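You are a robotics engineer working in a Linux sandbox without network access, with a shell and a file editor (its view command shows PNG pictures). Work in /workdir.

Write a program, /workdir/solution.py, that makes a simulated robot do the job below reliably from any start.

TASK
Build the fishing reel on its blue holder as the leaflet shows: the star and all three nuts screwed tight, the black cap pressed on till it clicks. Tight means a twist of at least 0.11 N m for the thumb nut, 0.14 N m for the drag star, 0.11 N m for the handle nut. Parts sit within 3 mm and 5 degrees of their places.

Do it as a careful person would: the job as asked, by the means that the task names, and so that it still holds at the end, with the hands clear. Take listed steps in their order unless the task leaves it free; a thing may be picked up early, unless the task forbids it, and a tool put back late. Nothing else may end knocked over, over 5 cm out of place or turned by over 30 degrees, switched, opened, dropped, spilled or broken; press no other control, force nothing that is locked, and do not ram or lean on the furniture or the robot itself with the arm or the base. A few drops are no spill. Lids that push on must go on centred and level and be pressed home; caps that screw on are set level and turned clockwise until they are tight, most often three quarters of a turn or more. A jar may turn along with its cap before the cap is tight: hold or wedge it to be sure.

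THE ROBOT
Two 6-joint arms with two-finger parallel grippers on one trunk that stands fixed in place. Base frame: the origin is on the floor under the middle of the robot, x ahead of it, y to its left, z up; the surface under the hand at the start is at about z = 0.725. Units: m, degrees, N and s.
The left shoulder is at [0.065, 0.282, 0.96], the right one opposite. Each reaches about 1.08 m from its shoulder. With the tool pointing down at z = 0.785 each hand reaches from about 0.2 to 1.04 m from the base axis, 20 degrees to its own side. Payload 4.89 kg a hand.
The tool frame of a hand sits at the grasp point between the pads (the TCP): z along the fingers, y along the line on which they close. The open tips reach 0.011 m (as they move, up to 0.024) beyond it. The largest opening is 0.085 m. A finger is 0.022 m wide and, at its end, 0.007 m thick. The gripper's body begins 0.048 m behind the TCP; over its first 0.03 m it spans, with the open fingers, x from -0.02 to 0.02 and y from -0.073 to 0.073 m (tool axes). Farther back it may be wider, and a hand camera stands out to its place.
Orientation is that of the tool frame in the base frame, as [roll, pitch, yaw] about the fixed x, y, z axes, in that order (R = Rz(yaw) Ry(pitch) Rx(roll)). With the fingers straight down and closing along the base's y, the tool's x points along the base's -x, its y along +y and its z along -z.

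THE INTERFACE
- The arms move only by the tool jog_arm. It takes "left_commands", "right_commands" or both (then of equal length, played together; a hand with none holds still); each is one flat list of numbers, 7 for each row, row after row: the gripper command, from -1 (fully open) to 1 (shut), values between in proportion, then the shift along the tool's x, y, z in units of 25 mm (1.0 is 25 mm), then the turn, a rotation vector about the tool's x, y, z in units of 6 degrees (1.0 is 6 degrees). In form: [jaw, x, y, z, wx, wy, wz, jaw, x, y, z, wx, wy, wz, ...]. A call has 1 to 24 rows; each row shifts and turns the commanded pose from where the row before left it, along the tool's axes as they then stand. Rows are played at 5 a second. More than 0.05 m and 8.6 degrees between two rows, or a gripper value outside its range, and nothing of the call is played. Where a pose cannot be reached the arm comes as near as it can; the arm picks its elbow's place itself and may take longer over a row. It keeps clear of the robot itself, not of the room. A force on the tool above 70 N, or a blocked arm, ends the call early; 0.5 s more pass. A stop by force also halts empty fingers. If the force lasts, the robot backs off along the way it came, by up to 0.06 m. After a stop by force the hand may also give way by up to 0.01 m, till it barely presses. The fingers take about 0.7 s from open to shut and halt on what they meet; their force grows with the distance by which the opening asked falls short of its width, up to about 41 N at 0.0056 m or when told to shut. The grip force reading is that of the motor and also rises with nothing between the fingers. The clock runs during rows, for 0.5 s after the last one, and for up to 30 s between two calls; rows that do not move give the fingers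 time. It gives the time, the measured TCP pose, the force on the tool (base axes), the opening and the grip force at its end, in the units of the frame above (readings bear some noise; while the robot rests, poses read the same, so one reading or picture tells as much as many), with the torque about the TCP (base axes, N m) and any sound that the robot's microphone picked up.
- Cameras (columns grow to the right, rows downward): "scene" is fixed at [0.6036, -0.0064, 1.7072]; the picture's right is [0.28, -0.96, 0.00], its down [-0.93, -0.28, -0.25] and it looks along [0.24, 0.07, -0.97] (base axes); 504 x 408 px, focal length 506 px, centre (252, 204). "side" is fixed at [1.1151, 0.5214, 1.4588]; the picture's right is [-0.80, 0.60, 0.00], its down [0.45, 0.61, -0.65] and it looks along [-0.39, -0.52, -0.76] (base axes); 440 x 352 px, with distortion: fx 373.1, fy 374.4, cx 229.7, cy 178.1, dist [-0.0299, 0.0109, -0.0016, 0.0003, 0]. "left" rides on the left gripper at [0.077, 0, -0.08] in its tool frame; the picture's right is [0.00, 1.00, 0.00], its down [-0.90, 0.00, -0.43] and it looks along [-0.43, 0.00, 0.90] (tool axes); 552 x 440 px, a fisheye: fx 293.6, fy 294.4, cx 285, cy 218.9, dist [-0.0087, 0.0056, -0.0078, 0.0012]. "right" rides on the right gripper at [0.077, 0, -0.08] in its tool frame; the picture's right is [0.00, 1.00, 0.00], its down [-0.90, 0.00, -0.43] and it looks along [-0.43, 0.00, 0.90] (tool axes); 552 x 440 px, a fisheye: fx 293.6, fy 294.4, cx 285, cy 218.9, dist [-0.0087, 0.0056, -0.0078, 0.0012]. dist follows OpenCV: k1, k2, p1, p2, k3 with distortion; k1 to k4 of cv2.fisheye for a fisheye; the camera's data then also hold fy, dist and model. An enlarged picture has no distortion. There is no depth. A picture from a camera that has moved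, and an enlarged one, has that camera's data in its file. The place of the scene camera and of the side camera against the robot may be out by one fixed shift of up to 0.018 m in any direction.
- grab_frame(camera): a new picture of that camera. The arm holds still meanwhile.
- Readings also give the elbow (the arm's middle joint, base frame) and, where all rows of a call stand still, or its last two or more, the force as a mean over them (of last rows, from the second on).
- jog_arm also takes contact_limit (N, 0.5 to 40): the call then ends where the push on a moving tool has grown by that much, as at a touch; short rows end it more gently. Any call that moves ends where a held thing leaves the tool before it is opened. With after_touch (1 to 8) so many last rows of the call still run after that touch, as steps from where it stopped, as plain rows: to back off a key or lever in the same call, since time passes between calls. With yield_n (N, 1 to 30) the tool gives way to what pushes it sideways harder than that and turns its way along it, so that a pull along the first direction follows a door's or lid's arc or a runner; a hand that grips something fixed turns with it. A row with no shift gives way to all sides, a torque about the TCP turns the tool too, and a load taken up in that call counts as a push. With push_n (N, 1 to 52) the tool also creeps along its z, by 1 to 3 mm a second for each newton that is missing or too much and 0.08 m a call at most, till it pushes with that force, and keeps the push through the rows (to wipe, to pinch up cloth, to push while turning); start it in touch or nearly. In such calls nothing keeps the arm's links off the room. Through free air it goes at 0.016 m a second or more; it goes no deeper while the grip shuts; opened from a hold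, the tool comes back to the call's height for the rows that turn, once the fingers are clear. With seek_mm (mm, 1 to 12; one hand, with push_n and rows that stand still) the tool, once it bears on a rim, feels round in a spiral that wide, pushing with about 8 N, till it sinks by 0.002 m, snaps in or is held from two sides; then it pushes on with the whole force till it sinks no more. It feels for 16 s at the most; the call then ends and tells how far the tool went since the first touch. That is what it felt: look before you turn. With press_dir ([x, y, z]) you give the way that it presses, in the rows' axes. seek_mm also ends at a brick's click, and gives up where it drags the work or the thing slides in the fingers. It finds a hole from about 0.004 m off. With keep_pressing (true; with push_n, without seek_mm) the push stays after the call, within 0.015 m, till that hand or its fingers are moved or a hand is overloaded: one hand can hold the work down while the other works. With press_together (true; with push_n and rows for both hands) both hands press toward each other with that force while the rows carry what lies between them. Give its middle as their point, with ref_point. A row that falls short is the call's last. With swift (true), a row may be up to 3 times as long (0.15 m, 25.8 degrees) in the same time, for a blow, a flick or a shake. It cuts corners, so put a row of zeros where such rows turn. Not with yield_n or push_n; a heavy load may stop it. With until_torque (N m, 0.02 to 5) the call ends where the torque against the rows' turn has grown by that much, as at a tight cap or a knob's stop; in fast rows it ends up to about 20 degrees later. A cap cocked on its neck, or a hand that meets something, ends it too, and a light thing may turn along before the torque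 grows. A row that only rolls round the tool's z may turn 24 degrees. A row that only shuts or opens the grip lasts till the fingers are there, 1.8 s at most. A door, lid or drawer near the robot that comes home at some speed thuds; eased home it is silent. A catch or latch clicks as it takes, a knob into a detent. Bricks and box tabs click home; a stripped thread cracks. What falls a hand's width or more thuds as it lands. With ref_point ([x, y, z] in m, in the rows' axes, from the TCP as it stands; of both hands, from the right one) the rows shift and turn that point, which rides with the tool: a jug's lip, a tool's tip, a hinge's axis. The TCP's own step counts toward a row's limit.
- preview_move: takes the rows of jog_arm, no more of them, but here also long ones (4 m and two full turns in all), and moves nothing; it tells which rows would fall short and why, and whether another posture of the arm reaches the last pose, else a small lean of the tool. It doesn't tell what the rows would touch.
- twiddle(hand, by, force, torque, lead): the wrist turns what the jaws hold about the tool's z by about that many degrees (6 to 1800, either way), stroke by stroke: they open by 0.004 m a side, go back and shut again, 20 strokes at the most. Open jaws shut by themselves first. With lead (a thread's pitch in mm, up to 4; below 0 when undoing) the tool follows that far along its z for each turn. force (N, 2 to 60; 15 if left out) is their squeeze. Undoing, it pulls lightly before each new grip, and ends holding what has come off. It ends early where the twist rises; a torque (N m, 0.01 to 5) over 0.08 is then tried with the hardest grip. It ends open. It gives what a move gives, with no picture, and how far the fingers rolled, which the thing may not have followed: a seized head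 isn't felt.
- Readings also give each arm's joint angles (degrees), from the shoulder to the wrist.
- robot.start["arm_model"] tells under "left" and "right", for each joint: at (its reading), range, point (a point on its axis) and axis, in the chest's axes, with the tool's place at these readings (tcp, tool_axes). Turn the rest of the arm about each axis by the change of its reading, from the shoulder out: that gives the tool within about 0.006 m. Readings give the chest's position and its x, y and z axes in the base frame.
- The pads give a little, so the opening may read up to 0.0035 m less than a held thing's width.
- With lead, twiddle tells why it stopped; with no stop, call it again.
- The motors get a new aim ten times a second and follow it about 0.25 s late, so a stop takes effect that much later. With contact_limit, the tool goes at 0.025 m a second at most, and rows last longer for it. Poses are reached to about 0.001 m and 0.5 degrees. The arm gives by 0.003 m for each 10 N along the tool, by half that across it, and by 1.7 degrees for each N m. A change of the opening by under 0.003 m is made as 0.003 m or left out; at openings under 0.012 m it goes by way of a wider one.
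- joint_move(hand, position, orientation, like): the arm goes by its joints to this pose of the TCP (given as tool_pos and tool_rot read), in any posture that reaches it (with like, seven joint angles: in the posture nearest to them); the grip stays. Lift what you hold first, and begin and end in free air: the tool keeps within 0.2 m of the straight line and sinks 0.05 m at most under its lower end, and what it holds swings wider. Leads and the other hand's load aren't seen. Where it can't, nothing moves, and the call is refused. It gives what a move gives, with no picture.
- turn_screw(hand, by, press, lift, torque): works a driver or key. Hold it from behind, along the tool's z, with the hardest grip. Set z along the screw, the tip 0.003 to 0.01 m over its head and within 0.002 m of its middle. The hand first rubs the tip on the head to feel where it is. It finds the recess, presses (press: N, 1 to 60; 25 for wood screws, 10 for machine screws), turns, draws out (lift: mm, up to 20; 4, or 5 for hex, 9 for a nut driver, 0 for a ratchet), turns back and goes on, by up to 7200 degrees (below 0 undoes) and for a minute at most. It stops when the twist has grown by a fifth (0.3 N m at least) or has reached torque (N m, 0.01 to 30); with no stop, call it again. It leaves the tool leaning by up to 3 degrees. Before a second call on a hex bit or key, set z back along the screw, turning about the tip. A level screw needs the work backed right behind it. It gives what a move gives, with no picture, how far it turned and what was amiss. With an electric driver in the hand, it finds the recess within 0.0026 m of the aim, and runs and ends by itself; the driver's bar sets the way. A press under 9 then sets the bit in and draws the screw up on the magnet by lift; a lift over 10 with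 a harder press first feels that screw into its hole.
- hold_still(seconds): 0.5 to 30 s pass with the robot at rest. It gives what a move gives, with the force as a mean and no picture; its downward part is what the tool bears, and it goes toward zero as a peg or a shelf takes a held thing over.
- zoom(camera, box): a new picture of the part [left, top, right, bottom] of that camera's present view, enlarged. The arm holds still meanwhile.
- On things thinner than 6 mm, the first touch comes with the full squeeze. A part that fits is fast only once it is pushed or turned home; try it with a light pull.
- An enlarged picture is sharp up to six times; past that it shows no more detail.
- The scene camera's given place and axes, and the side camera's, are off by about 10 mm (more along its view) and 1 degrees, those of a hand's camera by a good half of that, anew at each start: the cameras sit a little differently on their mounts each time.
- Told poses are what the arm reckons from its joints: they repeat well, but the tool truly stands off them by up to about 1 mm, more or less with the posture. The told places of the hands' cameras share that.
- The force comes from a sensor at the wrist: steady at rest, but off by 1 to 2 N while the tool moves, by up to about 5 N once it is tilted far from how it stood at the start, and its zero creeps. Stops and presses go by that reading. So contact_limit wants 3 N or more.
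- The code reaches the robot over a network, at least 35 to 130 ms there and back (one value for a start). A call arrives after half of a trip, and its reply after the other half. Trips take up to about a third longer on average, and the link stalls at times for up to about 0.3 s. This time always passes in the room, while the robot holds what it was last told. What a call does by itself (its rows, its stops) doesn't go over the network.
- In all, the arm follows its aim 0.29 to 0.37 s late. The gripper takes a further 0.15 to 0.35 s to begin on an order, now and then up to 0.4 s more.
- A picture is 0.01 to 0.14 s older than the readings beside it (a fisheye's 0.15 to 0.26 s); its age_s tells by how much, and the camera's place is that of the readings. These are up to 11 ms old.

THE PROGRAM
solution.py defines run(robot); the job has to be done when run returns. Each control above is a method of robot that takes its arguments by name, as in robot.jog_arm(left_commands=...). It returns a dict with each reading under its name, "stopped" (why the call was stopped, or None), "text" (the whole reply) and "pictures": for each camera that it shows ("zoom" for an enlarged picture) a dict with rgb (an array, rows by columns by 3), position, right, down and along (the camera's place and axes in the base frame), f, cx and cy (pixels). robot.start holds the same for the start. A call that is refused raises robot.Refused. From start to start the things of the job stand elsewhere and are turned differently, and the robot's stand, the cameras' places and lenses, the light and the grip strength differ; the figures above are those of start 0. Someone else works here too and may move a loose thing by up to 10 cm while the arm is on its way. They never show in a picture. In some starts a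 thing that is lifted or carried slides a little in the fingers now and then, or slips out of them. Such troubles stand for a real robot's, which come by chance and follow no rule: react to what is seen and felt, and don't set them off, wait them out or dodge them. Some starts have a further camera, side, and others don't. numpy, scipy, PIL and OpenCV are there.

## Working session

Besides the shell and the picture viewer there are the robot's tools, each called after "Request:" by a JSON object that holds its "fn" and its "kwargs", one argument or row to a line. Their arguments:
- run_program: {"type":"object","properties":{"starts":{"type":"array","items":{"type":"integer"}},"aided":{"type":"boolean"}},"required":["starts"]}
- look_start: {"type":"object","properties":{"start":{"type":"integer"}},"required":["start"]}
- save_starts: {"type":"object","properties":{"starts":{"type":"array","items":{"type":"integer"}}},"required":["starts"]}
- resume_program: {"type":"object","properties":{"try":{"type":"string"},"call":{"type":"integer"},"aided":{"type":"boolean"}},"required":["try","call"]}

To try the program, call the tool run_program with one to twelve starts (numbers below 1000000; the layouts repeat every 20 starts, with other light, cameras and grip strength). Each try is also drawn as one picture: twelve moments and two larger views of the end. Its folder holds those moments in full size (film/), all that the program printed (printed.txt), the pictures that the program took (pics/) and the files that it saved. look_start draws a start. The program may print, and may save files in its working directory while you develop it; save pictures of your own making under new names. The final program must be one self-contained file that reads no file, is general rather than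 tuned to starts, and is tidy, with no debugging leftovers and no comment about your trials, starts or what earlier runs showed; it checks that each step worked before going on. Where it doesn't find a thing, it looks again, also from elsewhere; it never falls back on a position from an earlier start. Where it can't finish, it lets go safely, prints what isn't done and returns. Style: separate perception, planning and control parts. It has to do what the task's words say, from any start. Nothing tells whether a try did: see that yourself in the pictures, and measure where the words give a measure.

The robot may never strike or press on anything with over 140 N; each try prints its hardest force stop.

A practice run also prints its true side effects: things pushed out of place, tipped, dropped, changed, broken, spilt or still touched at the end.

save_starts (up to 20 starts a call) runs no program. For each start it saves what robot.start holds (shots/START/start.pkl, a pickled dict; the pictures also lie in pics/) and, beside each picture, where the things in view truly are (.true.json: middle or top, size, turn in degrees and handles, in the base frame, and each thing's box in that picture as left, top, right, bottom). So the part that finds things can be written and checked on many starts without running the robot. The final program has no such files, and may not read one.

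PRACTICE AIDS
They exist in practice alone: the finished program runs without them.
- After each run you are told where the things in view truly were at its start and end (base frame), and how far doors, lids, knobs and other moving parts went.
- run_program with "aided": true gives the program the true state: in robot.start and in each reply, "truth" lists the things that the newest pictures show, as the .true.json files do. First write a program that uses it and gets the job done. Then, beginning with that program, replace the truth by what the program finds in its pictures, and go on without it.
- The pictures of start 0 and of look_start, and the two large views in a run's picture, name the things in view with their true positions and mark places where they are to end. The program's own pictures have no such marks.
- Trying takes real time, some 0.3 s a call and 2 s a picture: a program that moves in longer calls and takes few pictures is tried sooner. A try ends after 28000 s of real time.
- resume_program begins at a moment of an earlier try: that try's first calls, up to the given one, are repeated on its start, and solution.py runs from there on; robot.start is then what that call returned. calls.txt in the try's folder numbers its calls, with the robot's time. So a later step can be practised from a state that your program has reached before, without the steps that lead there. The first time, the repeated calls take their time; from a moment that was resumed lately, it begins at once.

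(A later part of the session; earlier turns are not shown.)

```bash
cd /workdir; cat src/60_control.py src/70_job.py
```

```text
# ----------------------------------------------------------------------------
# Control
# ----------------------------------------------------------------------------

class Lost(Trouble):
    """The part is not in the hand."""


def picture_axes(picture):
    u, _, vt = np.linalg.svd(np.array([picture["right"], picture["down"], picture["along"]]).T)
    return u @ vt


def enlarge(robot, camera, pixels, size):
    """An enlarged picture of the square around some pixels."""
    middle = (pixels.min(0) + pixels.max(0)) / 2
    half = min(max(np.ptp(pixels, axis=0).max() / 2, size[0] / 12), min(size) / 2)
    middle = np.clip(middle, half, np.subtract(size, half))
    return robot.zoom(camera=camera, box=[int(v) for v in (*(middle - half), *(middle + half))])["pictures"]["zoom"]


class Hand:
    """One arm with its gripper and its camera."""

    def __init__(self, robot, side):
        self.robot, self.side = robot, side
        self.lens = robot.start["pictures"][side]
        self.mount = CAMERA_MOUNT
        self.asked = 85.0
        self.held = None
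        self.read(robot.start)
        self.aim, self.still = self.pose, True

    def read(self, reply):
        def value(name):
            return np.array(reply[f"{self.side}_{name}"])
        self.pose = Pose(Rotation.from_euler("xyz", value("tool_rot"), degrees=True).as_matrix(), 1e3 * value("tool_pos"))
        self.force, self.torque = value("wrist_force"), value("wrist_torque")
        self.opening, self.squeeze = 1e3 * float(value("width")), float(value("finger_force"))
        self.clicked = "click" in reply["text"]

    def jog(self, poses, about, **options):
        rows, point = [], np.zeros(3) if about is None else about
        for a, b in zip([self.aim, *poses], poses):
            step = a.inverse() @ b
            rows += [1 - 2 * self.asked / 85, *(step(point) - point) / 25,
                     *Rotation.from_matrix(step.R).as_rotvec(degrees=True) / 6]
        if about is not None:
            options["ref_point"] = (about / 1e3).tolist()
        reply = self.robot.jog_arm(**{f"{self.side}_commands": [float(v) for v in rows]}, **options)
        self.read(reply)
        self.still = np.abs(rows[-6:]).max() < 1e-3 and not reply["stopped"]
        return reply["stopped"]

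    def play(self, poses, about=None, **options):
        """Moves through poses, one a row; tells whether a limit among the options ended that early."""
        for first in range(0, len(poses), 24):
            stopped = self.jog(poses[first:first + 24], about, **options)
            self.aim = poses[first:first + 24][-1]
            astray = np.linalg.norm(self.pose.p - self.aim.p) > 12 or angle_between(self.pose, self.aim) > 4
            if stopped or astray or "push_n" in options:
                self.aim = self.pose
            self.check_hold()
            if stopped and "asked" in stopped:
                return True
            if stopped or (astray and "push_n" not in options):
                raise Trouble(f"the {self.side} arm did not get there: {stopped or 'out of reach'}")
        return False

    def holds(self):
        return self.squeeze > 12 and abs(self.opening - self.held) < 4

    def check_hold(self):
        if self.held is not None and not self.holds():
            self.jog([self.aim] * 3, None)
            if not self.holds():
                self.held = None
                raise Lost("the part has left the fingers")

    def rest(self):
        if not self.still:
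            self.play([self.aim])

    def move(self, goal, step=45.0, **options):
        return self.play(line(self.side, self.aim, goal, step), **options)

    def travel(self, goal, skin, relief):
        self.aim = self.pose
        self.play(route(self.side, self.aim, goal, skin, relief, self.held is not None))

    def settle(self, goal, tolerance=0.2):
        """Comes down on a pose in free air, and corrects until the readings agree with it."""
        for above in (5.0, 2.5, 0.0, 0.0, 0.0, 0.0):
            self.aim = self.pose
            self.play(line(self.side, self.aim, goal.raised(above), 30.0) + [goal.raised(above)])
            if not above and np.linalg.norm((self.pose.p - goal.p)[:2]) < tolerance and angle_between(self.pose, goal) < tolerance:
                break

    def lower(self, to, limit):
        """Goes straight to a pose; tells whether it met something on the way."""
        return self.move(to, 5.0, contact_limit=limit)

    def open(self, opening):
        self.held, self.asked = None, min(opening, 85.0)
        self.play([self.aim])

    def shut_on(self, width):
        self.open(0.0)
        self.held = width
        self.check_hold()

    def skin(self):
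        return hand_skin(round(max(self.opening, self.asked)), round(self.opening))

    def look(self, points, margin, also=()):
        """An enlarged view of some points; `also` holds what the hand carries."""
        self.rest()
        local = (self.pose @ self.mount).inverse()(points + margin * FACES[:, None][::3])
        angles = np.arccos(unit(local)[..., 2:]) * unit(local[..., :2])
        pixels = (self.lens["cx"], self.lens["cy"]) + self.lens["f"] * angles.reshape(-1, 2)
        picture = enlarge(self.robot, self.side, pixels, self.lens["rgb"].shape[1::-1])
        tool = Pose(picture_axes(picture) @ CAMERA_MOUNT.R.T, self.pose.p)
        return View(picture["rgb"], picture["f"], (picture["cx"], picture["cy"]), tool @ self.mount,
                    [fingers_in_view(tool, self.opening), *also])


class Overhead:
    """The fixed camera above the table."""
    ZOOM = 4

    def __init__(self, robot):
        self.robot = robot
        self.lens = robot.start["pictures"]["scene"]
        self.camera = Pose(picture_axes(self.lens), 1e3 * np.array(self.lens["position"]))

    def view(self, picture):
        return View(picture["rgb"], picture["f"], (picture["cx"], picture["cy"]), self.camera)

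    def glance(self):
        return self.view(self.robot.grab_frame(camera="scene")["pictures"]["scene"])

    def scan(self, outline):
        """One sharp view, put together from enlarged ones, of the area within some points."""
        whole = self.view(self.lens)
        size = np.array(whole.rgb.shape[1::-1])
        wanted = np.zeros(size[::-1], np.uint8)
        cv2.fillConvexPoly(wanted, np.int32(hull(whole.project(outline))), 1)
        f, centre = self.ZOOM * whole.f, self.ZOOM * whole.centre
        canvas = np.zeros((*(self.ZOOM * size[::-1]), 4), np.uint8)
        side = size[0] // self.ZOOM
        while wanted.any():
            top = np.argmax(wanted.any(1))
            left = np.argmax(wanted[top:top + side - 4].any(0))
            tile = enlarge(self.robot, "scene", np.array([(left - 2, top - 2), (left - 2 + side, top - 2 + side)]), size)
            wanted[top:top + side - 4, left:left + side - 4] = 0
            scale = f / tile["f"]
            onto = np.c_[scale * np.eye(2), centre - scale * np.array([tile["cx"], tile["cy"]])]
            laid = cv2.warpAffine(cv2.cvtColor(tile["rgb"], cv2.COLOR_RGB2RGBA), onto, canvas.shape[1::-1])
            canvas = np.where(laid[..., 3:] == 255, laid, canvas)
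        return View(np.ascontiguousarray(canvas[..., :3]), f, centre, self.camera, valid=canvas[..., 3] // 255)


# ----------------------------------------------------------------------------
# The job
# ----------------------------------------------------------------------------

SURE = 0.45          # the share of a part's edges that must be seen to believe a fit
GRIPPED = (0.8, 0.8, 0.15, 0.3, 0.3, 2.0)
CARRIED = (0.3, 0.3, 0.3, 0.3, 0.3, 1.0)


class Job:
    def __init__(self, robot):
        self.robot = robot
        self.hands = {side: Hand(robot, side) for side in SIDES}
        self.overhead = Overhead(robot)
        self.bench = None

    # -- getting about

    def go(self, hand, goal):
        hand.travel(goal, hand.skin(), self.bench.relief())

    def park(self, hand):
        home = Pose(tool_axes(0, 0), (430.0, 430.0 * SIDES[hand.side], 1000.0))
        if np.linalg.norm(hand.pose.p - home.p) > 10:
            self.go(hand, home)

    def call(self, side):
        """Takes the other hand out of the way."""
        for other in self.hands.values():
            if other.side != side:
                self.park(other)
        return self.hands[side]

    def look_twice(self, hand, tool, part, margin):
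        views, bench = [], self.bench
        others = [] if part is bench.holder else bench.bodies(part)
        points = np.concatenate([p.body.corners for p in bench.reel]) if part is bench.holder else part.body.corners
        for pose in viewpoints(hand.side, tool, hand.mount, hand.skin(), part.body, others, bench.relief()):
            self.go(hand, pose)
            views.append(hand.look(points, margin))
        return views

    # -- finding things

    def calibrate(self, hand):
        """Finds how the hand's camera sits on its mount, and with it the holder's place."""
        holder, sightings = self.bench.holder.body, []
        guess = holder.pose
        hand.open(85.0)
        for pose in calibration_poses(hand.side, holder.middle):
            self.go(hand, cleared(hand.side, pose, hand.skin(), self.bench.relief(), 25.0))
            view = hand.look(holder.at(guess).corners, (45.0, 18.0, 12.0)[min(len(sightings), 2)])
            support, seen = fit_holder(view, guess if sightings else find_holder(view, guess.p, 130.0))
            if support > SURE:
                sightings.append((view.camera @ hand.mount.inverse(), view.camera.inverse() @ seen))
                hand.mount, guess, miss = fit_mount(sightings, holder)
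        if len(sightings) < 4 or miss > 0.5:
            raise Trouble(f"the {hand.side} camera could not be calibrated")
        return guess

    # -- one part

    def plan(self, part, step, sides=SIDES):
        bench = self.bench
        seat, here = bench.seat(step), bench.relief(part)
        period = 10.0 if step.twist else PERIODS.get(part.kind, 10.0)
        headroom = here.under(part.body.at(seat).pose(part.body.shape.skin)).max() + 14 - seat.p[2]
        found = carries(part.kind, part.body.pose, seat, period, headroom, 2.0 if step.push else 10.0, bench.relief(), here)
        return next((carry for carry in found if carry.side in sides), None)

    def sight(self, hand, step, carry):
        """Measures the reel from where the hand is going to fit the part."""
        views = self.look_twice(hand, (carry.goal @ carry.grasp).raised(step.entry - step.seat + 20), self.bench.holder, 4.0)
        if self.bench.measure_reel(views, step) < 0.3:
            raise Trouble("the holder is not where it was")

    def locate(self, hand, part, tool):
        views = self.look_twice(hand, tool.raised(part.body.shape.height), part, 14.0)
        support, body = track(views, part.body, self.bench.bodies(part), RESTING, (8, 8, 0))
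        if support < SURE:
            raise Lost(f"the {part.kind} is not where it was")
        part.body = body

    def take(self, hand, part, carry):
        """Grips a part and measures the tool's pose in the part's frame."""
        tool = part.body.pose @ carry.grasp
        above = tool.raised(carry.site.top - carry.site.tips + 4)
        hand.open(carry.site.width + PLAY)
        self.go(hand, cleared(hand.side, above, hand.skin(), self.bench.relief()))
        hand.settle(above, 0.3)
        if hand.lower(tool, 6.0) and hand.pose.p[2] > tool.p[2] + 1.5:
            raise Trouble(f"the fingers met something beside the {part.kind}")
        hand.shut_on(carry.site.width)
        view = hand.look(part.body.corners, 8.0)
        part.body = track([view], part.body, self.bench.bodies(part), GRIPPED, (3, 3, 0))[1]
        return part.body.pose.inverse() @ hand.pose

    def check_grasp(self, hand, part, grasp):
        hand.rest()
        body = part.body.at(hand.pose @ grasp.inverse())
        support, part.body = track([hand.look(body.corners, 10.0)], body, self.bench.bodies(part), CARRIED, (1, 1, 10))
        return part.body.pose.inverse() @ hand.pose

    def bring(self, hand, part, grasp, goal):
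        """Lifts a part and carries it to just above whatever stands at its goal."""
        relief = self.bench.relief(part)
        hand.move(hand.aim.raised(18), 12.0)
        skin = np.r_[hand.skin(), grasp.inverse()(part.body.shape.skin)]
        hand.travel(cleared(hand.side, goal @ grasp, skin, relief), skin, relief)
        return self.check_grasp(hand, part, grasp)

    def insert(self, hand, part, step, grasp, goal):
        """Lowers a part on its shaft; returns how far above its seat it stopped."""
        if part.kind not in PERIODS or step.twist:
            goal = placed(*goal.p, part.body.pose.yaw)
        tool, entry = goal @ grasp, step.entry - step.seat + 2.5
        drop = max(0.0, 0.4 - self.bench.relief(part).gap(tool(hand.skin())))
        hand.settle(tool.raised(part.body.pose.p[2] - goal.p[2] - 5))
        if hand.pose.p[2] > tool.p[2] + entry + 8 and not hand.lower(tool.raised(entry + 7), 6.0):
            hand.settle(tool.raised(entry))
        for limit in (6.0, 9.0):
            hand.lower(Pose(hand.aim.R, (*hand.aim.p[:2], tool.p[2] + (drop or -1.5))), limit)
            if hand.pose.p[2] - tool.p[2] < drop + 1.5:
                break
        part.body = part.body.at(hand.pose @ grasp.inverse())
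        return hand.pose.p[2] - tool.p[2], drop

    def let_go(self, hand, part, site):
        hand.open(site.width + PLAY)
        hand.move(cleared(hand.side, hand.aim, hand.skin(), self.bench.relief()), 25.0)
```

```bash
cd /workdir; cat dev/harness.py dev/vis.py dev/exp5.py dev/exp4.py dev/dims.py dev/build.sh
```

```text
# logging proxy and hooks for practice runs
import sys,time,pickle,os,traceback; sys.path.insert(0,'/workdir/dev')
import reel, numpy as np, cv2
from reel import *
import vis
np.set_printoptions(suppress=True,precision=2,linewidth=200)
LOG=open('log.txt','w'); T0=time.time(); STATE=dict(t=0,n=0)
def log(*a): print(*a,file=LOG,flush=True)
class Proxy:
    def __init__(s,robot): s.r=robot; s.start=robot.start; s.Refused=robot.Refused; s.truth=None
    def __getattr__(s,name):
        def call(**k):
            t=time.time(); r=getattr(s.r,name)(**k); STATE['n']+=1; STATE['t']=r.get('time',STATE['t'])
            if r.get('truth'): s.truth=r['truth']
            if name in('zoom','grab_frame'): log(f"{STATE['n']:4d} {name} {k.get('camera')}"); return r
            side=k.get('hand') or ('left' if 'left_commands' in k else 'right'); rows=k.get(side+'_commands',[])
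            opt={a:(np.round(b,3).tolist() if not isinstance(b,str) else b) for a,b in k.items() if not a.endswith('commands') and a not in('ref_point','press_dir')}
            extra=[l[:150] for l in r['text'].split('\n') if l and not l.startswith(('left','right','time','chest'))]
            g=lambda n:np.array(r[f'{side}_{n}'])
            log(f"{STATE['n']:4d} t{r['time']:.0f} +{time.time()-t:.0f}s {side[0]} {name[:3]}{len(rows)//7} p{(g('tool_pos')*1e3).round(1).tolist()} r{g('tool_rot').tolist()} F{g('wrist_force').tolist()} T{g('wrist_torque').tolist()} w{g('width')*1e3:.1f} g{g('finger_force'):.0f}".replace(', ',' '),opt or '',*extra)
            return r
        return call
_look=reel.Hand.look
def look(s,*a,**k):
    v=_look(s,*a,**k); v.n=STATE['n']; v.side=s.side; v.tool=v.camera@s.mount.inverse(); v.width=s.opening; save(v); return v
reel.Hand.look=look
def save(v):
    os.makedirs('v',exist_ok=True)
    pickle.dump(dict(png=cv2.imencode('.png',v.rgb)[1],f=v.f,centre=v.centre,camera=(v.camera.R,v.camera.p),tool=(v.tool.R,v.tool.p) if hasattr(v,'tool') else None,width=getattr(v,'width',None),side=getattr(v,'side','scene')),open(f'v/{v.n:04d}.pk','wb'))
KIND={id(s):k for k,s in SHAPES.items()}; KIND[id(HOLDER)]='holder'
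_track=reel.track
def track(views,body,others,*a,**k):
    t=time.process_time(); s,b=_track(views,body,others,*a,**k); kind=KIND.get(id(body.shape),'?')
    log(f'     track {kind} views{[v.n for v in views]} s={s:.2f} at {b.pose.p} yaw {b.pose.yaw:.1f} tilt {b.pose.tilt:.1f} moved {b.pose.p-body.pose.p} {angle_between(b.pose,body.pose):.1f} cpu {time.process_time()-t:.1f}')
    os.makedirs('o',exist_ok=True)
    for v in views[-2:]: cv2.imwrite(f'o/{v.n:04d}_{kind.replace(" ","_")}.jpg',vis.draw(v,[b],others,text=''))
    with open('fits.pk','ab') as f: pickle.dump((kind,[v.n for v in views],s,b.pose.R,b.pose.p,[(KIND.get(id(o.shape)),o.pose.R,o.pose.p) for o in others]),f)
    return s,b
reel.track=track
def say(*a,**k):
    print(f"[{STATE['n']} t{STATE['t']:.0f} {time.time()-T0:.0f}s]",*a,flush=True); log('##',*a)
reel.print=say
def guarded(f,robot):
    try: f(Proxy(robot))
    except Exception: traceback.print_exc(file=sys.stdout); traceback.print_exc(file=LOG)
    LOG.flush(); print(' '*2500)
import sys,pickle,glob,os,time; sys.path.insert(0,'/workdir/dev')
from reel import *
np.set_printoptions(suppress=True,precision=2,linewidth=200)
NAME={'braid spool':'spool','drive plate':'plate','pinion':'pinion','ratchet wheel':'ratchet','main gear':'gear','carbon washer':'carbon washer','steel washer':'steel washer','spacer sleeve':'sleeve','side cover':'cover','crank handle':'crank','thumb nut':'thumb nut','spool cap':'cap','drag star':'star'}
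def load(f):
    d=pickle.load(open(f if f.endswith('.pkl') else f+'.pkl','rb')); p=d['pic']
    C=np.array([p['right'],p['down'],p['along']]).T; u,_,vt=np.linalg.svd(C); d['tool']=Pose(u@vt@CAMERA_MOUNT.R.T,d['p']); d['name']=f; return d
def view(d,M=CAMERA_MOUNT):
    p=d['pic']; return View(p['rgb'],p['f'],(p['cx'],p['cy']),d['tool']@M,[fingers_in_view(d['tool'],d['width'])])
def truth(tr):
    tr=tr['things'] if isinstance(tr,dict) else tr or []; out=[]
    for t in tr:
        k=NAME[t['name']]; T=placed(t['centre'][0]*1e3,t['centre'][1]*1e3,t['foot_top_z'][0]*1e3,t['yaw']+90)
        if k in('plate','cover'): T=T@placed(0,3.5,0)
        out.append((k,T,t))
    return out
def draw(v,bodies,others=(),size=552,crop=None,up=1,col=(0,255,0),text=''):
    im=np.ascontiguousarray(v.rgb[...,::-1]); o=np.zeros(2)
    if crop is not None:
        c=v.project(crop[0]); h=crop[1]*v.scale(crop[0])/2; s=size/(2*h); o=c-h
    else: s=size/max(im.shape[:2])
    im=cv2.warpAffine(im,np.array([[s,0,-o[0]*s],[0,s,-o[1]*s]]),(size,size),flags=cv2.INTER_CUBIC)
    for b in bodies:
        c=Contour(v,b,[x for x in list(others)+list(bodies) if x is not b])
        for u in (c.pixels-o)*s: cv2.circle(im,(int(u[0]*16),int(u[1]*16)),14,col,-1,cv2.LINE_AA,4)
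    im=np.ascontiguousarray(im[::-1,::-1]); cv2.putText(im,text,(3,14),0,0.5,(0,255,255),1); return im
def sheet(ims,cols,f='/workdir/tmp/m.png'):
    ims=list(ims)+[np.zeros_like(ims[0])]*(-len(ims)%cols)
    cv2.imwrite(f,np.vstack([np.hstack(ims[i:i+cols]) for i in range(0,len(ims),cols)]))
def delta(q): return CAMERA_MOUNT@Pose(Rotation.from_rotvec(q[3:6]/1e3).as_matrix(),q[:3])
def washer_mount(run,side,verbose=False):
    f=f'{run}/mount_{side}.pk'
    if os.path.exists(f) and not verbose: return delta(pickle.load(open(f,'rb')))
    ds=[load(f'{run}/c_{side}_{i}') for i in range(5)]
    W=min((T for k,T,_ in truth(ds[0]['truth']) if k=='carbon washer'),key=lambda T:T.p[1]).p; W=np.array([*np.round(W[:2]/2)*2,745.0])
    q=np.zeros(6)
    for it in range(2):
        obs=[]
        for d in ds:
            v=view(d,delta(q)); b=Body(SHAPES['carbon washer'],placed(*W))
            if it==0: s,b=search([v],b,[],np.c_[grid(14,14,step=0.5),np.zeros(57*57)]); s,b=refine([v],b,[],[5,5,5,.01,.01,.01],slack=1.5)
            s,b=refine([v],b,[],[5,5,5,.01,.01,.01]); obs.append((d,v.camera.inverse()(b.pose.p),s))
        def res(x):
            r=[x[:3]/8,x[3:6]/15,(x[6:]-W)/[2,2,0.5]]
            for d,c,s in obs:
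                e=(d['tool']@delta(x)).inverse()(x[6:])-c; n=unit(c); r+=[(e-n*(e@n))/0.2,[e@n/0.8]]
            return np.concatenate(r)
        o=least_squares(res,np.r_[q,W]); q=o.x[:6]
    if verbose: print(run[-8:],side,q,'W',o.x[6:]-W,'rms',np.sqrt(np.mean(o.fun[9:]**2)).round(2),np.array([s for _,_,s in obs]))
    pickle.dump(q,open(f,'wb')); return delta(q)
from harness import *
_fh=reel.fit_holder
def fh(view,rough):
    t=time.process_time(); s,p=_fh(view,rough); say('holder',view.n,round(s,2),p.p-rough.p,round(p.tilt,1),round(p.yaw,1),'cpu',round(time.process_time()-t,1)); return s,p
reel.fit_holder=fh
def main(robot):
    J=Job(robot); H=find_holder(J.overhead.view(J.overhead.lens),np.array([800,0]),400); B=J.bench=Bench(Body(BOARD,H))
    for h in J.hands.values(): J.park(h)
    v=J.overhead.scan(H(at_height(rectangle(-215,190,-410,410),0))); v.n=STATE['n']; save(v); say('scan',v.n,v.rgb.shape)
    tr=vis.truth(robot.truth or robot.start['truth']); g=robot.grab_frame(camera='scene'); tr=vis.truth(g['truth']); pickle.dump([(k,T.R,T.p,t) for k,T,t in tr],open('truth.pk','wb'))
    B.loose=[Part(k,Body(SHAPES[k],T)) for k,T,_ in tr]
    for side in SIDES:
        h=J.call(side); P=J.calibrate(h); d=CAMERA_MOUNT.inverse()@h.mount; B.move_reel(P)
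        say('mount',side,d.p,Rotation.from_matrix(d.R).as_rotvec(degrees=True),'H',P.p,round(P.yaw,2),round(P.tilt,2)); pickle.dump((h.mount.R,h.mount.p,P.R,P.p),open(f'mount_{side}.pk','wb'))
        J.bench.loose.append(Part('x',Body(Shape([rod(9,0,20)]),placed(0,0,0)))); J.bench.loose.pop()
        for p in B.loose:
            if p.kind in(('spool','plate','ratchet','gear','sleeve','pinion') if side=='left' else ('cover','star','crank','cap','thumb nut')) or (p.kind.endswith('washer') and 100<p.body.pose.p[1]-P.p[1]<230 and side=='left'):
                o=[(c+l/20,g,st) for l in LEANS for st in SITES[p.kind] for c,g in grasps(side,st,l,p.body.pose,B.relief())[:1]]
                if o:
                    c,g,st=min(o,key=lambda a:a[0]); h.open(st.width+PLAY)
                    try: J.locate(h,p,p.body.pose@g)
                    except Trouble as e: say('fail',p.kind,e)
    h=J.call('right'); A=Pose(tool_axes(20,0),(740,-60,930)); J.go(h,A); h.rest()
    for ax in range(5):
        out=[]; k=0
        for d in [1]*7+[-1]*12+[1]*5:
            k+=d; T=A.shifted(np.eye(3)[ax]*0.25*k) if ax<3 else A.swung(A.p,0.12*k,np.eye(3)[ax-3]); h.play([T]); 
            e=np.r_[h.pose.p-A.p,Rotation.from_matrix(h.pose.R@A.R.T).as_rotvec(degrees=True)]; out.append(e[:5])
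        log('axis',ax); log(np.array(out).T.round(1))
def run(robot): guarded(main,robot)
from harness import *
def setup(robot,run='/workdir/runs/013_start6',H=(790,0),done=11):
    st=pickle.load(open('/workdir/shots/6/start.pkl','rb')); robot.start=dict(robot.start,pictures=st['pictures'])
    robot.start.update({k:v for k,v in robot.hold_still(seconds=0.5).items() if k!='pictures'})
    J=Job(robot); B=J.bench=Bench(Body(BOARD,placed(*H,737)))
    for s,h in J.hands.items(): h.mount=vis.washer_mount(run,s); h.asked=h.opening
    for st_ in LEAFLET[:done]: B.fitted.append(Part(st_.kind,Body(SHAPES[st_.kind],placed(*H,737)@placed(*st_.at,st_.seat))))
    import json
    for k,T,t in vis.truth(json.load(open('/workdir/shots/6/pics/000_scene.true.json'))):
        if k in('thumb nut','cap','star','crank'): B.loose.append(Part(k,Body(SHAPES[k],T)))
    B.loose.append(Part('handle nut',Body(SHAPES['handle nut'],placed(693,-77,737))))
    return J
def put(J,step):
    B=J.bench; part=next(p for p in B.loose if p.kind==step.kind)
    c=J.plan(part,step); say('==',step.kind,c.side,'tilt',round(180-c.grasp.tilt),'cost',round(c.cost,2),'drop',c.drop)
    h=J.call(c.side); h.open(c.site.width+PLAY); J.sight(h,step,c); J.locate(h,part,part.body.pose@c.grasp); c=J.plan(part,step,[h.side])
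    g=J.take(h,part,c); say('grasp err',(g.p-c.grasp.p),angle_between(g,c.grasp))
    g=J.bring(h,part,g,c.goal); r=J.insert(h,part,step,g,c.goal); say('in',r)
    return h,part,c,g
def seen(J,h,part,step,rng=12):
    v=h.look(part.body.corners,12.0); s,part.body=reel.track([v],part.body,J.bench.bodies(part),(0.5,0.5,2,0.3,0.3,10),(1,1,rng)); d=part.body.pose.p-J.bench.seat(step).p
    say('seen',round(s,2),d,'tilt',round(part.body.pose.tilt,1),'yaw',round(part.body.pose.yaw,1)); return d[2]
def screw(J,part,step,site,torques,maxn=14):
    B=J.bench; seat=B.seat(step); st=plan_strokes(site,seat,10,B.relief(part)); say(st.side,st.lean,st.first,st.span)
    h=J.call(st.side); h.open(site.width+PLAY); torques=list(torques); total=0
    for n in range(maxn):
        first=st.first-((st.first-part.body.pose.yaw)%60 if part.kind=='star' else 0); span=st.span-(st.first-first)
        tool=placed(*seat.p)@grasp_at(site,first,st.lean,site.tips); c=seat.p
        if n==0:
            J.go(h,cleared(h.side,tool.raised(8),h.skin(),B.relief())); h.settle(tool)
        else:
            back=(first-(h.aim.yaw+180)+20)%360-20; k=int(abs(back)//(23 if st.lean==0 else 8))+1
            h.play([h.aim.swung(c,back*i/k) for i in range(1,k+1)],about=None if st.lean==0 else h.aim.inverse()(c)); h.aim=h.pose; h.move(tool)
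        seen(J,h,part,step); f0=h.force; h.shut_on(site.width); say('shut F',h.force-f0,'w',h.opening)
        if n==0: h.move(h.aim.raised(-1.5))
        k=int(span//(20 if st.lean==0 else 8))+1; a=h.aim; z0=h.pose.p[2]
        stop=h.play([a.swung(c,-span*i/k) for i in range(1,k+1)],about=None if st.lean==0 else a.inverse()(c),until_torque=torques[0])
        t=(a.yaw-h.pose.yaw+10)%360-10; total+=t; say(f'stroke {n} turned {t:.0f} total {total:.0f} dz {h.pose.p[2]-z0:.1f} F',h.force-f0,'T',h.torque,'STOP' if stop else '')
        while stop and len(torques)>1 and span-t>15:
            torques.pop(0); a=h.aim; k=min(24,int((span-t)//2))
            stop=h.play([a.swung(c,-2*i) for i in range(1,k+1)],about=None if st.lean==0 else a.inverse()(c),until_torque=torques[0]); d=wrap(a.yaw-h.pose.yaw); t+=d
            say('  slow',torques[0],'turned',round(d,1),'T',h.torque,'STOP' if stop else '')
        part.body=part.body.at(part.body.pose.swung(c,-t)); h.open(site.width+PLAY)
        if stop and len(torques)==1: break
    seen(J,h,part,step); J.let_go(h,part,site)
STROKE={'thumb nut':Site(15.8,6.0,13.0),'star':Site(50.0,3.0,9.0),'handle nut':Site(16.0,6.0,15.5)}
def main(robot):
    J=setup(robot); B=J.bench
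    for i,step in enumerate(LEAFLET[11:]):
        h,part,c,g=put(J,step)
        if step.push:
            for f in (12,24,36,50):
                h.play([h.aim]*6,push_n=f,press_dir=(h.aim.R.T@-UP).tolist()); say('press',f,(h.pose@g.inverse()).p-c.goal.p,h.force,h.clicked)
                if h.clicked: break
        J.let_go(h,part,c.site); B.loose.remove(part); B.fitted.append(part); seen(J,h,part,step)
        if step.twist: screw(J,part,step,STROKE[step.kind],[0.08,0.15,0.25] if i!=1 else [0.08,0.15,0.25,0.4,0.6])
    J.park(h)
def run(robot): guarded(main,robot)
from vis import *
HS={4:(790,100),6:(790,0),9:(790,0),12:(790,0),18:(790,0),19:(790,50)}
FILE={'spool':'0_spool','plate':'1_plate','ratchet':'2_ratchet','pinion':'3_pinion','gear':'4_gear','carbon washer':'5_carbon','steel washer':'6_steel','sleeve':'9_sleeve','cover':'10_cover','thumb nut':'11_nut','cap':'12_cap','star':'13_star'}
REST={'plate':747,'ratchet':742,'gear':742,'carbon washer':745,'steel washer':745,'star':741}
def get(s,n):
    run=f'/workdir/runs/013_start{s}'
    if not os.path.exists(f'{run}/{n}.pkl'): return None,None
    d=load(f'{run}/{n}'); return d,view(d,washer_mount(run,d['side']))
def cases(kind):
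    out=[]
    for s in HS:
        if kind=='holder':
            for side in('left','right'):
                vs=[get(s,f'h_{side}_{i}')[1] for i in(0,1)]; b=Body(HOLDER,placed(*HS[s],737))
                sc,b=refine(vs,b,[],[2,2,.1,.02,.02,1],slack=1.5); out.append((vs,b,sc))
        else:
            for n in ('pre','grip'):
                d,v=get(s,f'{FILE[kind]}_{n}')
                if d is None or (s,kind)==(4,'plate'): continue
                T=min((T for k,T,_ in truth(d['truth']) if k==kind),key=lambda T:np.linalg.norm(T.p-d['p'])); T.p[2]=REST.get(kind,737)
                sc,b=refine([v],Body(SHAPES[kind],T),[],[2,2,.1,.02,.02,2],slack=1.2); out.append(([v],b,sc))
    return out
def hough(cs,at,rs,zs,top=6):
    S=np.zeros((len(rs),len(zs))); N=S+1e-9; a=np.linspace(0,2*np.pi,90,endpoint=False); e=np.c_[np.cos(a),np.sin(a),0*a]; t=np.c_[-np.sin(a),np.cos(a),0*a]
    for vs,b,_ in cs:
        for v in vs:
            P=b.pose(np.array([*at,0])+rs[:,None,None,None]*e+zs[None,:,None,None]*UP); u=v.project(P); tt=unit(v.project(P+0.1*t@b.pose.R.T)-u)
            sh=P.shape[:3]; gx,gy=(sample(g,u.reshape(-1,90,2)).reshape(*sh,3) for g in v.gradients)
            ac=(gx*-tt[...,1:]+gy*tt[...,:1]); le=gx*tt[...,:1]+gy*tt[...,1:]; g=np.sqrt(np.maximum((ac**2-le**2).mean(-1),0))
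            S+=np.sqrt(g).mean(-1); N+=1
    S/=N; m=(S==cv2.dilate(S,np.ones((5,5)))); i,j=np.nonzero(m); o=np.argsort(-S[i,j])[:top]
    return ' '.join(f'(r{rs[i[k]]:.1f} z{zs[j[k]]:.1f} {S[i[k],j[k]]:.2f})' for k in o)
cd /workdir; cat src/[0-9]*.py > dev/reel.py
```

```bash
cd /workdir/runs; for r in 016_start20 016_start27; do echo == $r; grep -v '^\s*$' $r/printed.txt | cut -c1-170; done; grep -h mount 016_*/printed.txt | cut -c1-150; grep -l Traceback 016_*/printed.txt; grep -h -i -E "fail|Trouble" 016_*/printed.txt
```

```text
== 016_start20
[17 t5 14s] scan 17 (1632, 2016, 3)
[22 t12 21s] holder 22 0.82 [-1.95  0.05  1.87] 0.5 -0.3 cpu 0.1
[25 t17 26s] holder 25 0.87 [-2.77 -1.65  0.22] 0.1 -0.3 cpu 0.1
[28 t22 31s] holder 28 0.85 [ 0.15  0.27 -0.27] 0.0 -0.3 cpu 0.2
[31 t27 37s] holder 31 0.84 [ 0.33 -0.24  0.05] 0.2 -0.2 cpu 0.1
[34 t32 42s] holder 34 0.81 [-0.79  0.2  -0.02] 0.2 -0.2 cpu 0.1
[36 t34 46s] holder 36 0.86 [0.19 0.14 0.13] 0.1 -0.4 cpu 0.2
[38 t37 50s] holder 38 0.83 [-0.1  -0.58 -0.27] 0.1 -0.3 cpu 0.1
[38 t37 50s] mount left [-4.65  0.49  2.55] [0.44 0.25 0.28] H [840.07  50.02 736.34] -0.41 0.04
[91 t113 137s] holder 91 0.83 [-0.77 -0.83 -1.7 ] 0.4 -0.2 cpu 0.1
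[94 t118 142s] holder 94 0.86 [-4.94  4.11 -0.81] 0.1 -0.2 cpu 0.1
[96 t122 146s] holder 96 0.85 [0.33 0.27 0.18] 0.1 -0.0 cpu 0.1
[98 t126 151s] holder 98 0.86 [-0.12 -0.02  0.03] 0.2 0.1 cpu 0.2
[101 t131 156s] holder 101 0.81 [-0.3  -0.38 -0.04] 0.1 -0.0 cpu 0.1
[103 t133 159s] holder 103 0.85 [-0.08  0.06 -0.03] 0.1 -0.2 cpu 0.1
[105 t136 164s] holder 105 0.86 [ 0.22  0.01 -0.1 ] 0.1 -0.2 cpu 0.2
[105 t136 164s] mount right [ 1.6  -4.25 -2.76] [-0.45  0.16  0.11] H [839.89  50.27 736.04] -0.18 0.04
== 016_start27
[13 t6 12s] scan 13 (1632, 2016, 3)
[18 t13 20s] holder 18 0.81 [-2.11  0.59  1.71] 0.2 0.3 cpu 0.1
[21 t18 25s] holder 21 0.86 [-5.01  2.15 -1.83] 0.3 0.4 cpu 0.1
[23 t22 30s] holder 23 0.82 [ 0.1  -0.2   0.08] 0.2 0.5 cpu 0.1
[26 t26 36s] holder 26 0.84 [ 0.26 -0.09  0.15] 0.2 0.3 cpu 0.1
[29 t31 42s] holder 29 0.81 [-0.3   0.05 -0.24] 0.1 0.3 cpu 0.1
[31 t34 45s] holder 31 0.83 [ 0.29 -0.04 -0.02] 0.1 0.1 cpu 0.2
[33 t37 50s] holder 33 0.79 [-0.07  0.19  0.76] 0.1 0.0 cpu 0.1
[33 t37 50s] mount left [-3.52 -1.51  0.54] [ 0.4  -0.08  0.29] H [889.81 -99.   736.24] 0.01 0.15
[81 t106 131s] holder 81 0.78 [ 1.87  0.39 -4.45] 0.2 0.2 cpu 0.1
[84 t110 136s] holder 84 0.82 [5.68 4.64 0.41] 0.2 0.2 cpu 0.2
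[87 t115 141s] holder 87 0.82 [-0.07 -0.33 -0.27] 0.2 0.4 cpu 0.1
[89 t119 146s] holder 89 0.81 [ 0.06  0.04 -0.17] 0.2 0.3 cpu 0.2
[92 t124 151s] holder 92 0.76 [-0.2  -0.24  0.07] 0.1 0.2 cpu 0.1
[94 t126 155s] holder 94 0.83 [-0.02 -0.28  0.22] 0.0 0.1 cpu 0.1
[96 t129 158s] holder 96 0.8 [-0.12 -0.23 -0.25] 0.2 0.0 cpu 0.1
[96 t129 158s] mount right [ 6.16  3.38 -2.64] [-0.3   0.    0.37] H [890.18 -99.38 736.95] -0.05 0.13
[35 t37 48s] mount left [ -1.47  -3.08 -11.5 ] [ 0.44 -0.39  0.19] H [790.4   -0.06 736.44] 0.03 0.04
[101 t136 161s] mount right [-5.17 -0.51  0.03] [ 0.14 -0.38  0.41] H [790.03  -0.05 736.82] -0.12 0.0
[38 t37 50s] mount left [-4.65  0.49  2.55] [0.44 0.25 0.28] H [840.07  50.02 736.34] -0.41 0.04
[105 t136 164s] mount right [ 1.6  -4.25 -2.76] [-0.45  0.16  0.11] H [839.89  50.27 736.04] -0.18 0.04
[37 t40 52s] mount left [-2.04 -0.22  6.45] [-0.22 -0.22  0.04] H [790.15   0.24 735.48] -0.08 0.04
[107 t150 174s] mount right [-0.2   4.06 -3.53] [0.07 0.09 0.27] H [789.87   0.01 736.31] -0.2 0.05
[38 t39 52s] mount left [-0.17  2.07  5.29] [-0.23  0.35  0.02] H [790.17 -99.96 736.58] 0.08 0.05
[101 t134 157s] mount right [ 5.69 -0.66  5.56] [ 0.09 -0.26 -0.72] H [ 789.89 -100.87  736.66] 0.08 0.04
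[29 t35 43s] mount left [0.33 5.65 0.42] [-0.54 -0.4  -0.15] H [790.35   0.25 737.57] 0.28 0.05
[99 t142 163s] mount right [4.92 0.99 5.68] [ 0.79  0.26 -0.26] H [789.82   0.88 736.33] 0.05 0.09
[33 t37 50s] mount left [-3.52 -1.51  0.54] [ 0.4  -0.08  0.29] H [889.81 -99.   736.24] 0.01 0.15
[96 t129 158s] mount right [ 6.16  3.38 -2.64] [-0.3   0.    0.37] H [890.18 -99.38 736.95] -0.05 0.13
[35 t38 49s] mount left [ 0.43 -0.71 -2.01] [-0.62 -0.17  0.53] H [840.22 -50.   736.13] -0.3 0.07
[104 t141 167s] mount right [-2.23  6.54  7.45] [0.47 0.3  0.06] H [840.04 -50.31 736.87] -0.03 0.04
[32 t34 45s] mount left [-8.18 -0.18 -2.76] [ 0.23 -0.45  0.03] H [789.63 -49.84 736.55] -0.03 0.14
[98 t129 155s] mount right [ 2.89 -0.72  3.21] [ 0.14  0.4  -0.04] H [790.4  -49.98 736.51] 0.28 0.07
[36 t36 49s] mount left [6.36 3.59 9.77] [ 0.16 -0.35  0.5 ] H [889.74  50.02 736.21] -0.21 0.08
[104 t136 161s] mount right [-4.87 -0.98  8.38] [-0.    0.09  0.63] H [890.19  49.74 736.68] 0.03 0.08
[38 t38 49s] mount left [ -3.2   -6.68 -13.44] [-0.29  0.05 -0.14] H [889.59 -49.98 736.82] -0.42 0.12
[110 t145 167s] mount right [ 0.19 -1.42 -8.06] [-0.07 -0.42  0.7 ] H [890.62 -50.36 736.92] -0.51 0.07
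[113 t151 180s] fail crank the crank is not where it was
[110 t150 176s] fail cover the cover is not where it was
[111 t146 174s] fail crank the crank is not where it was
```

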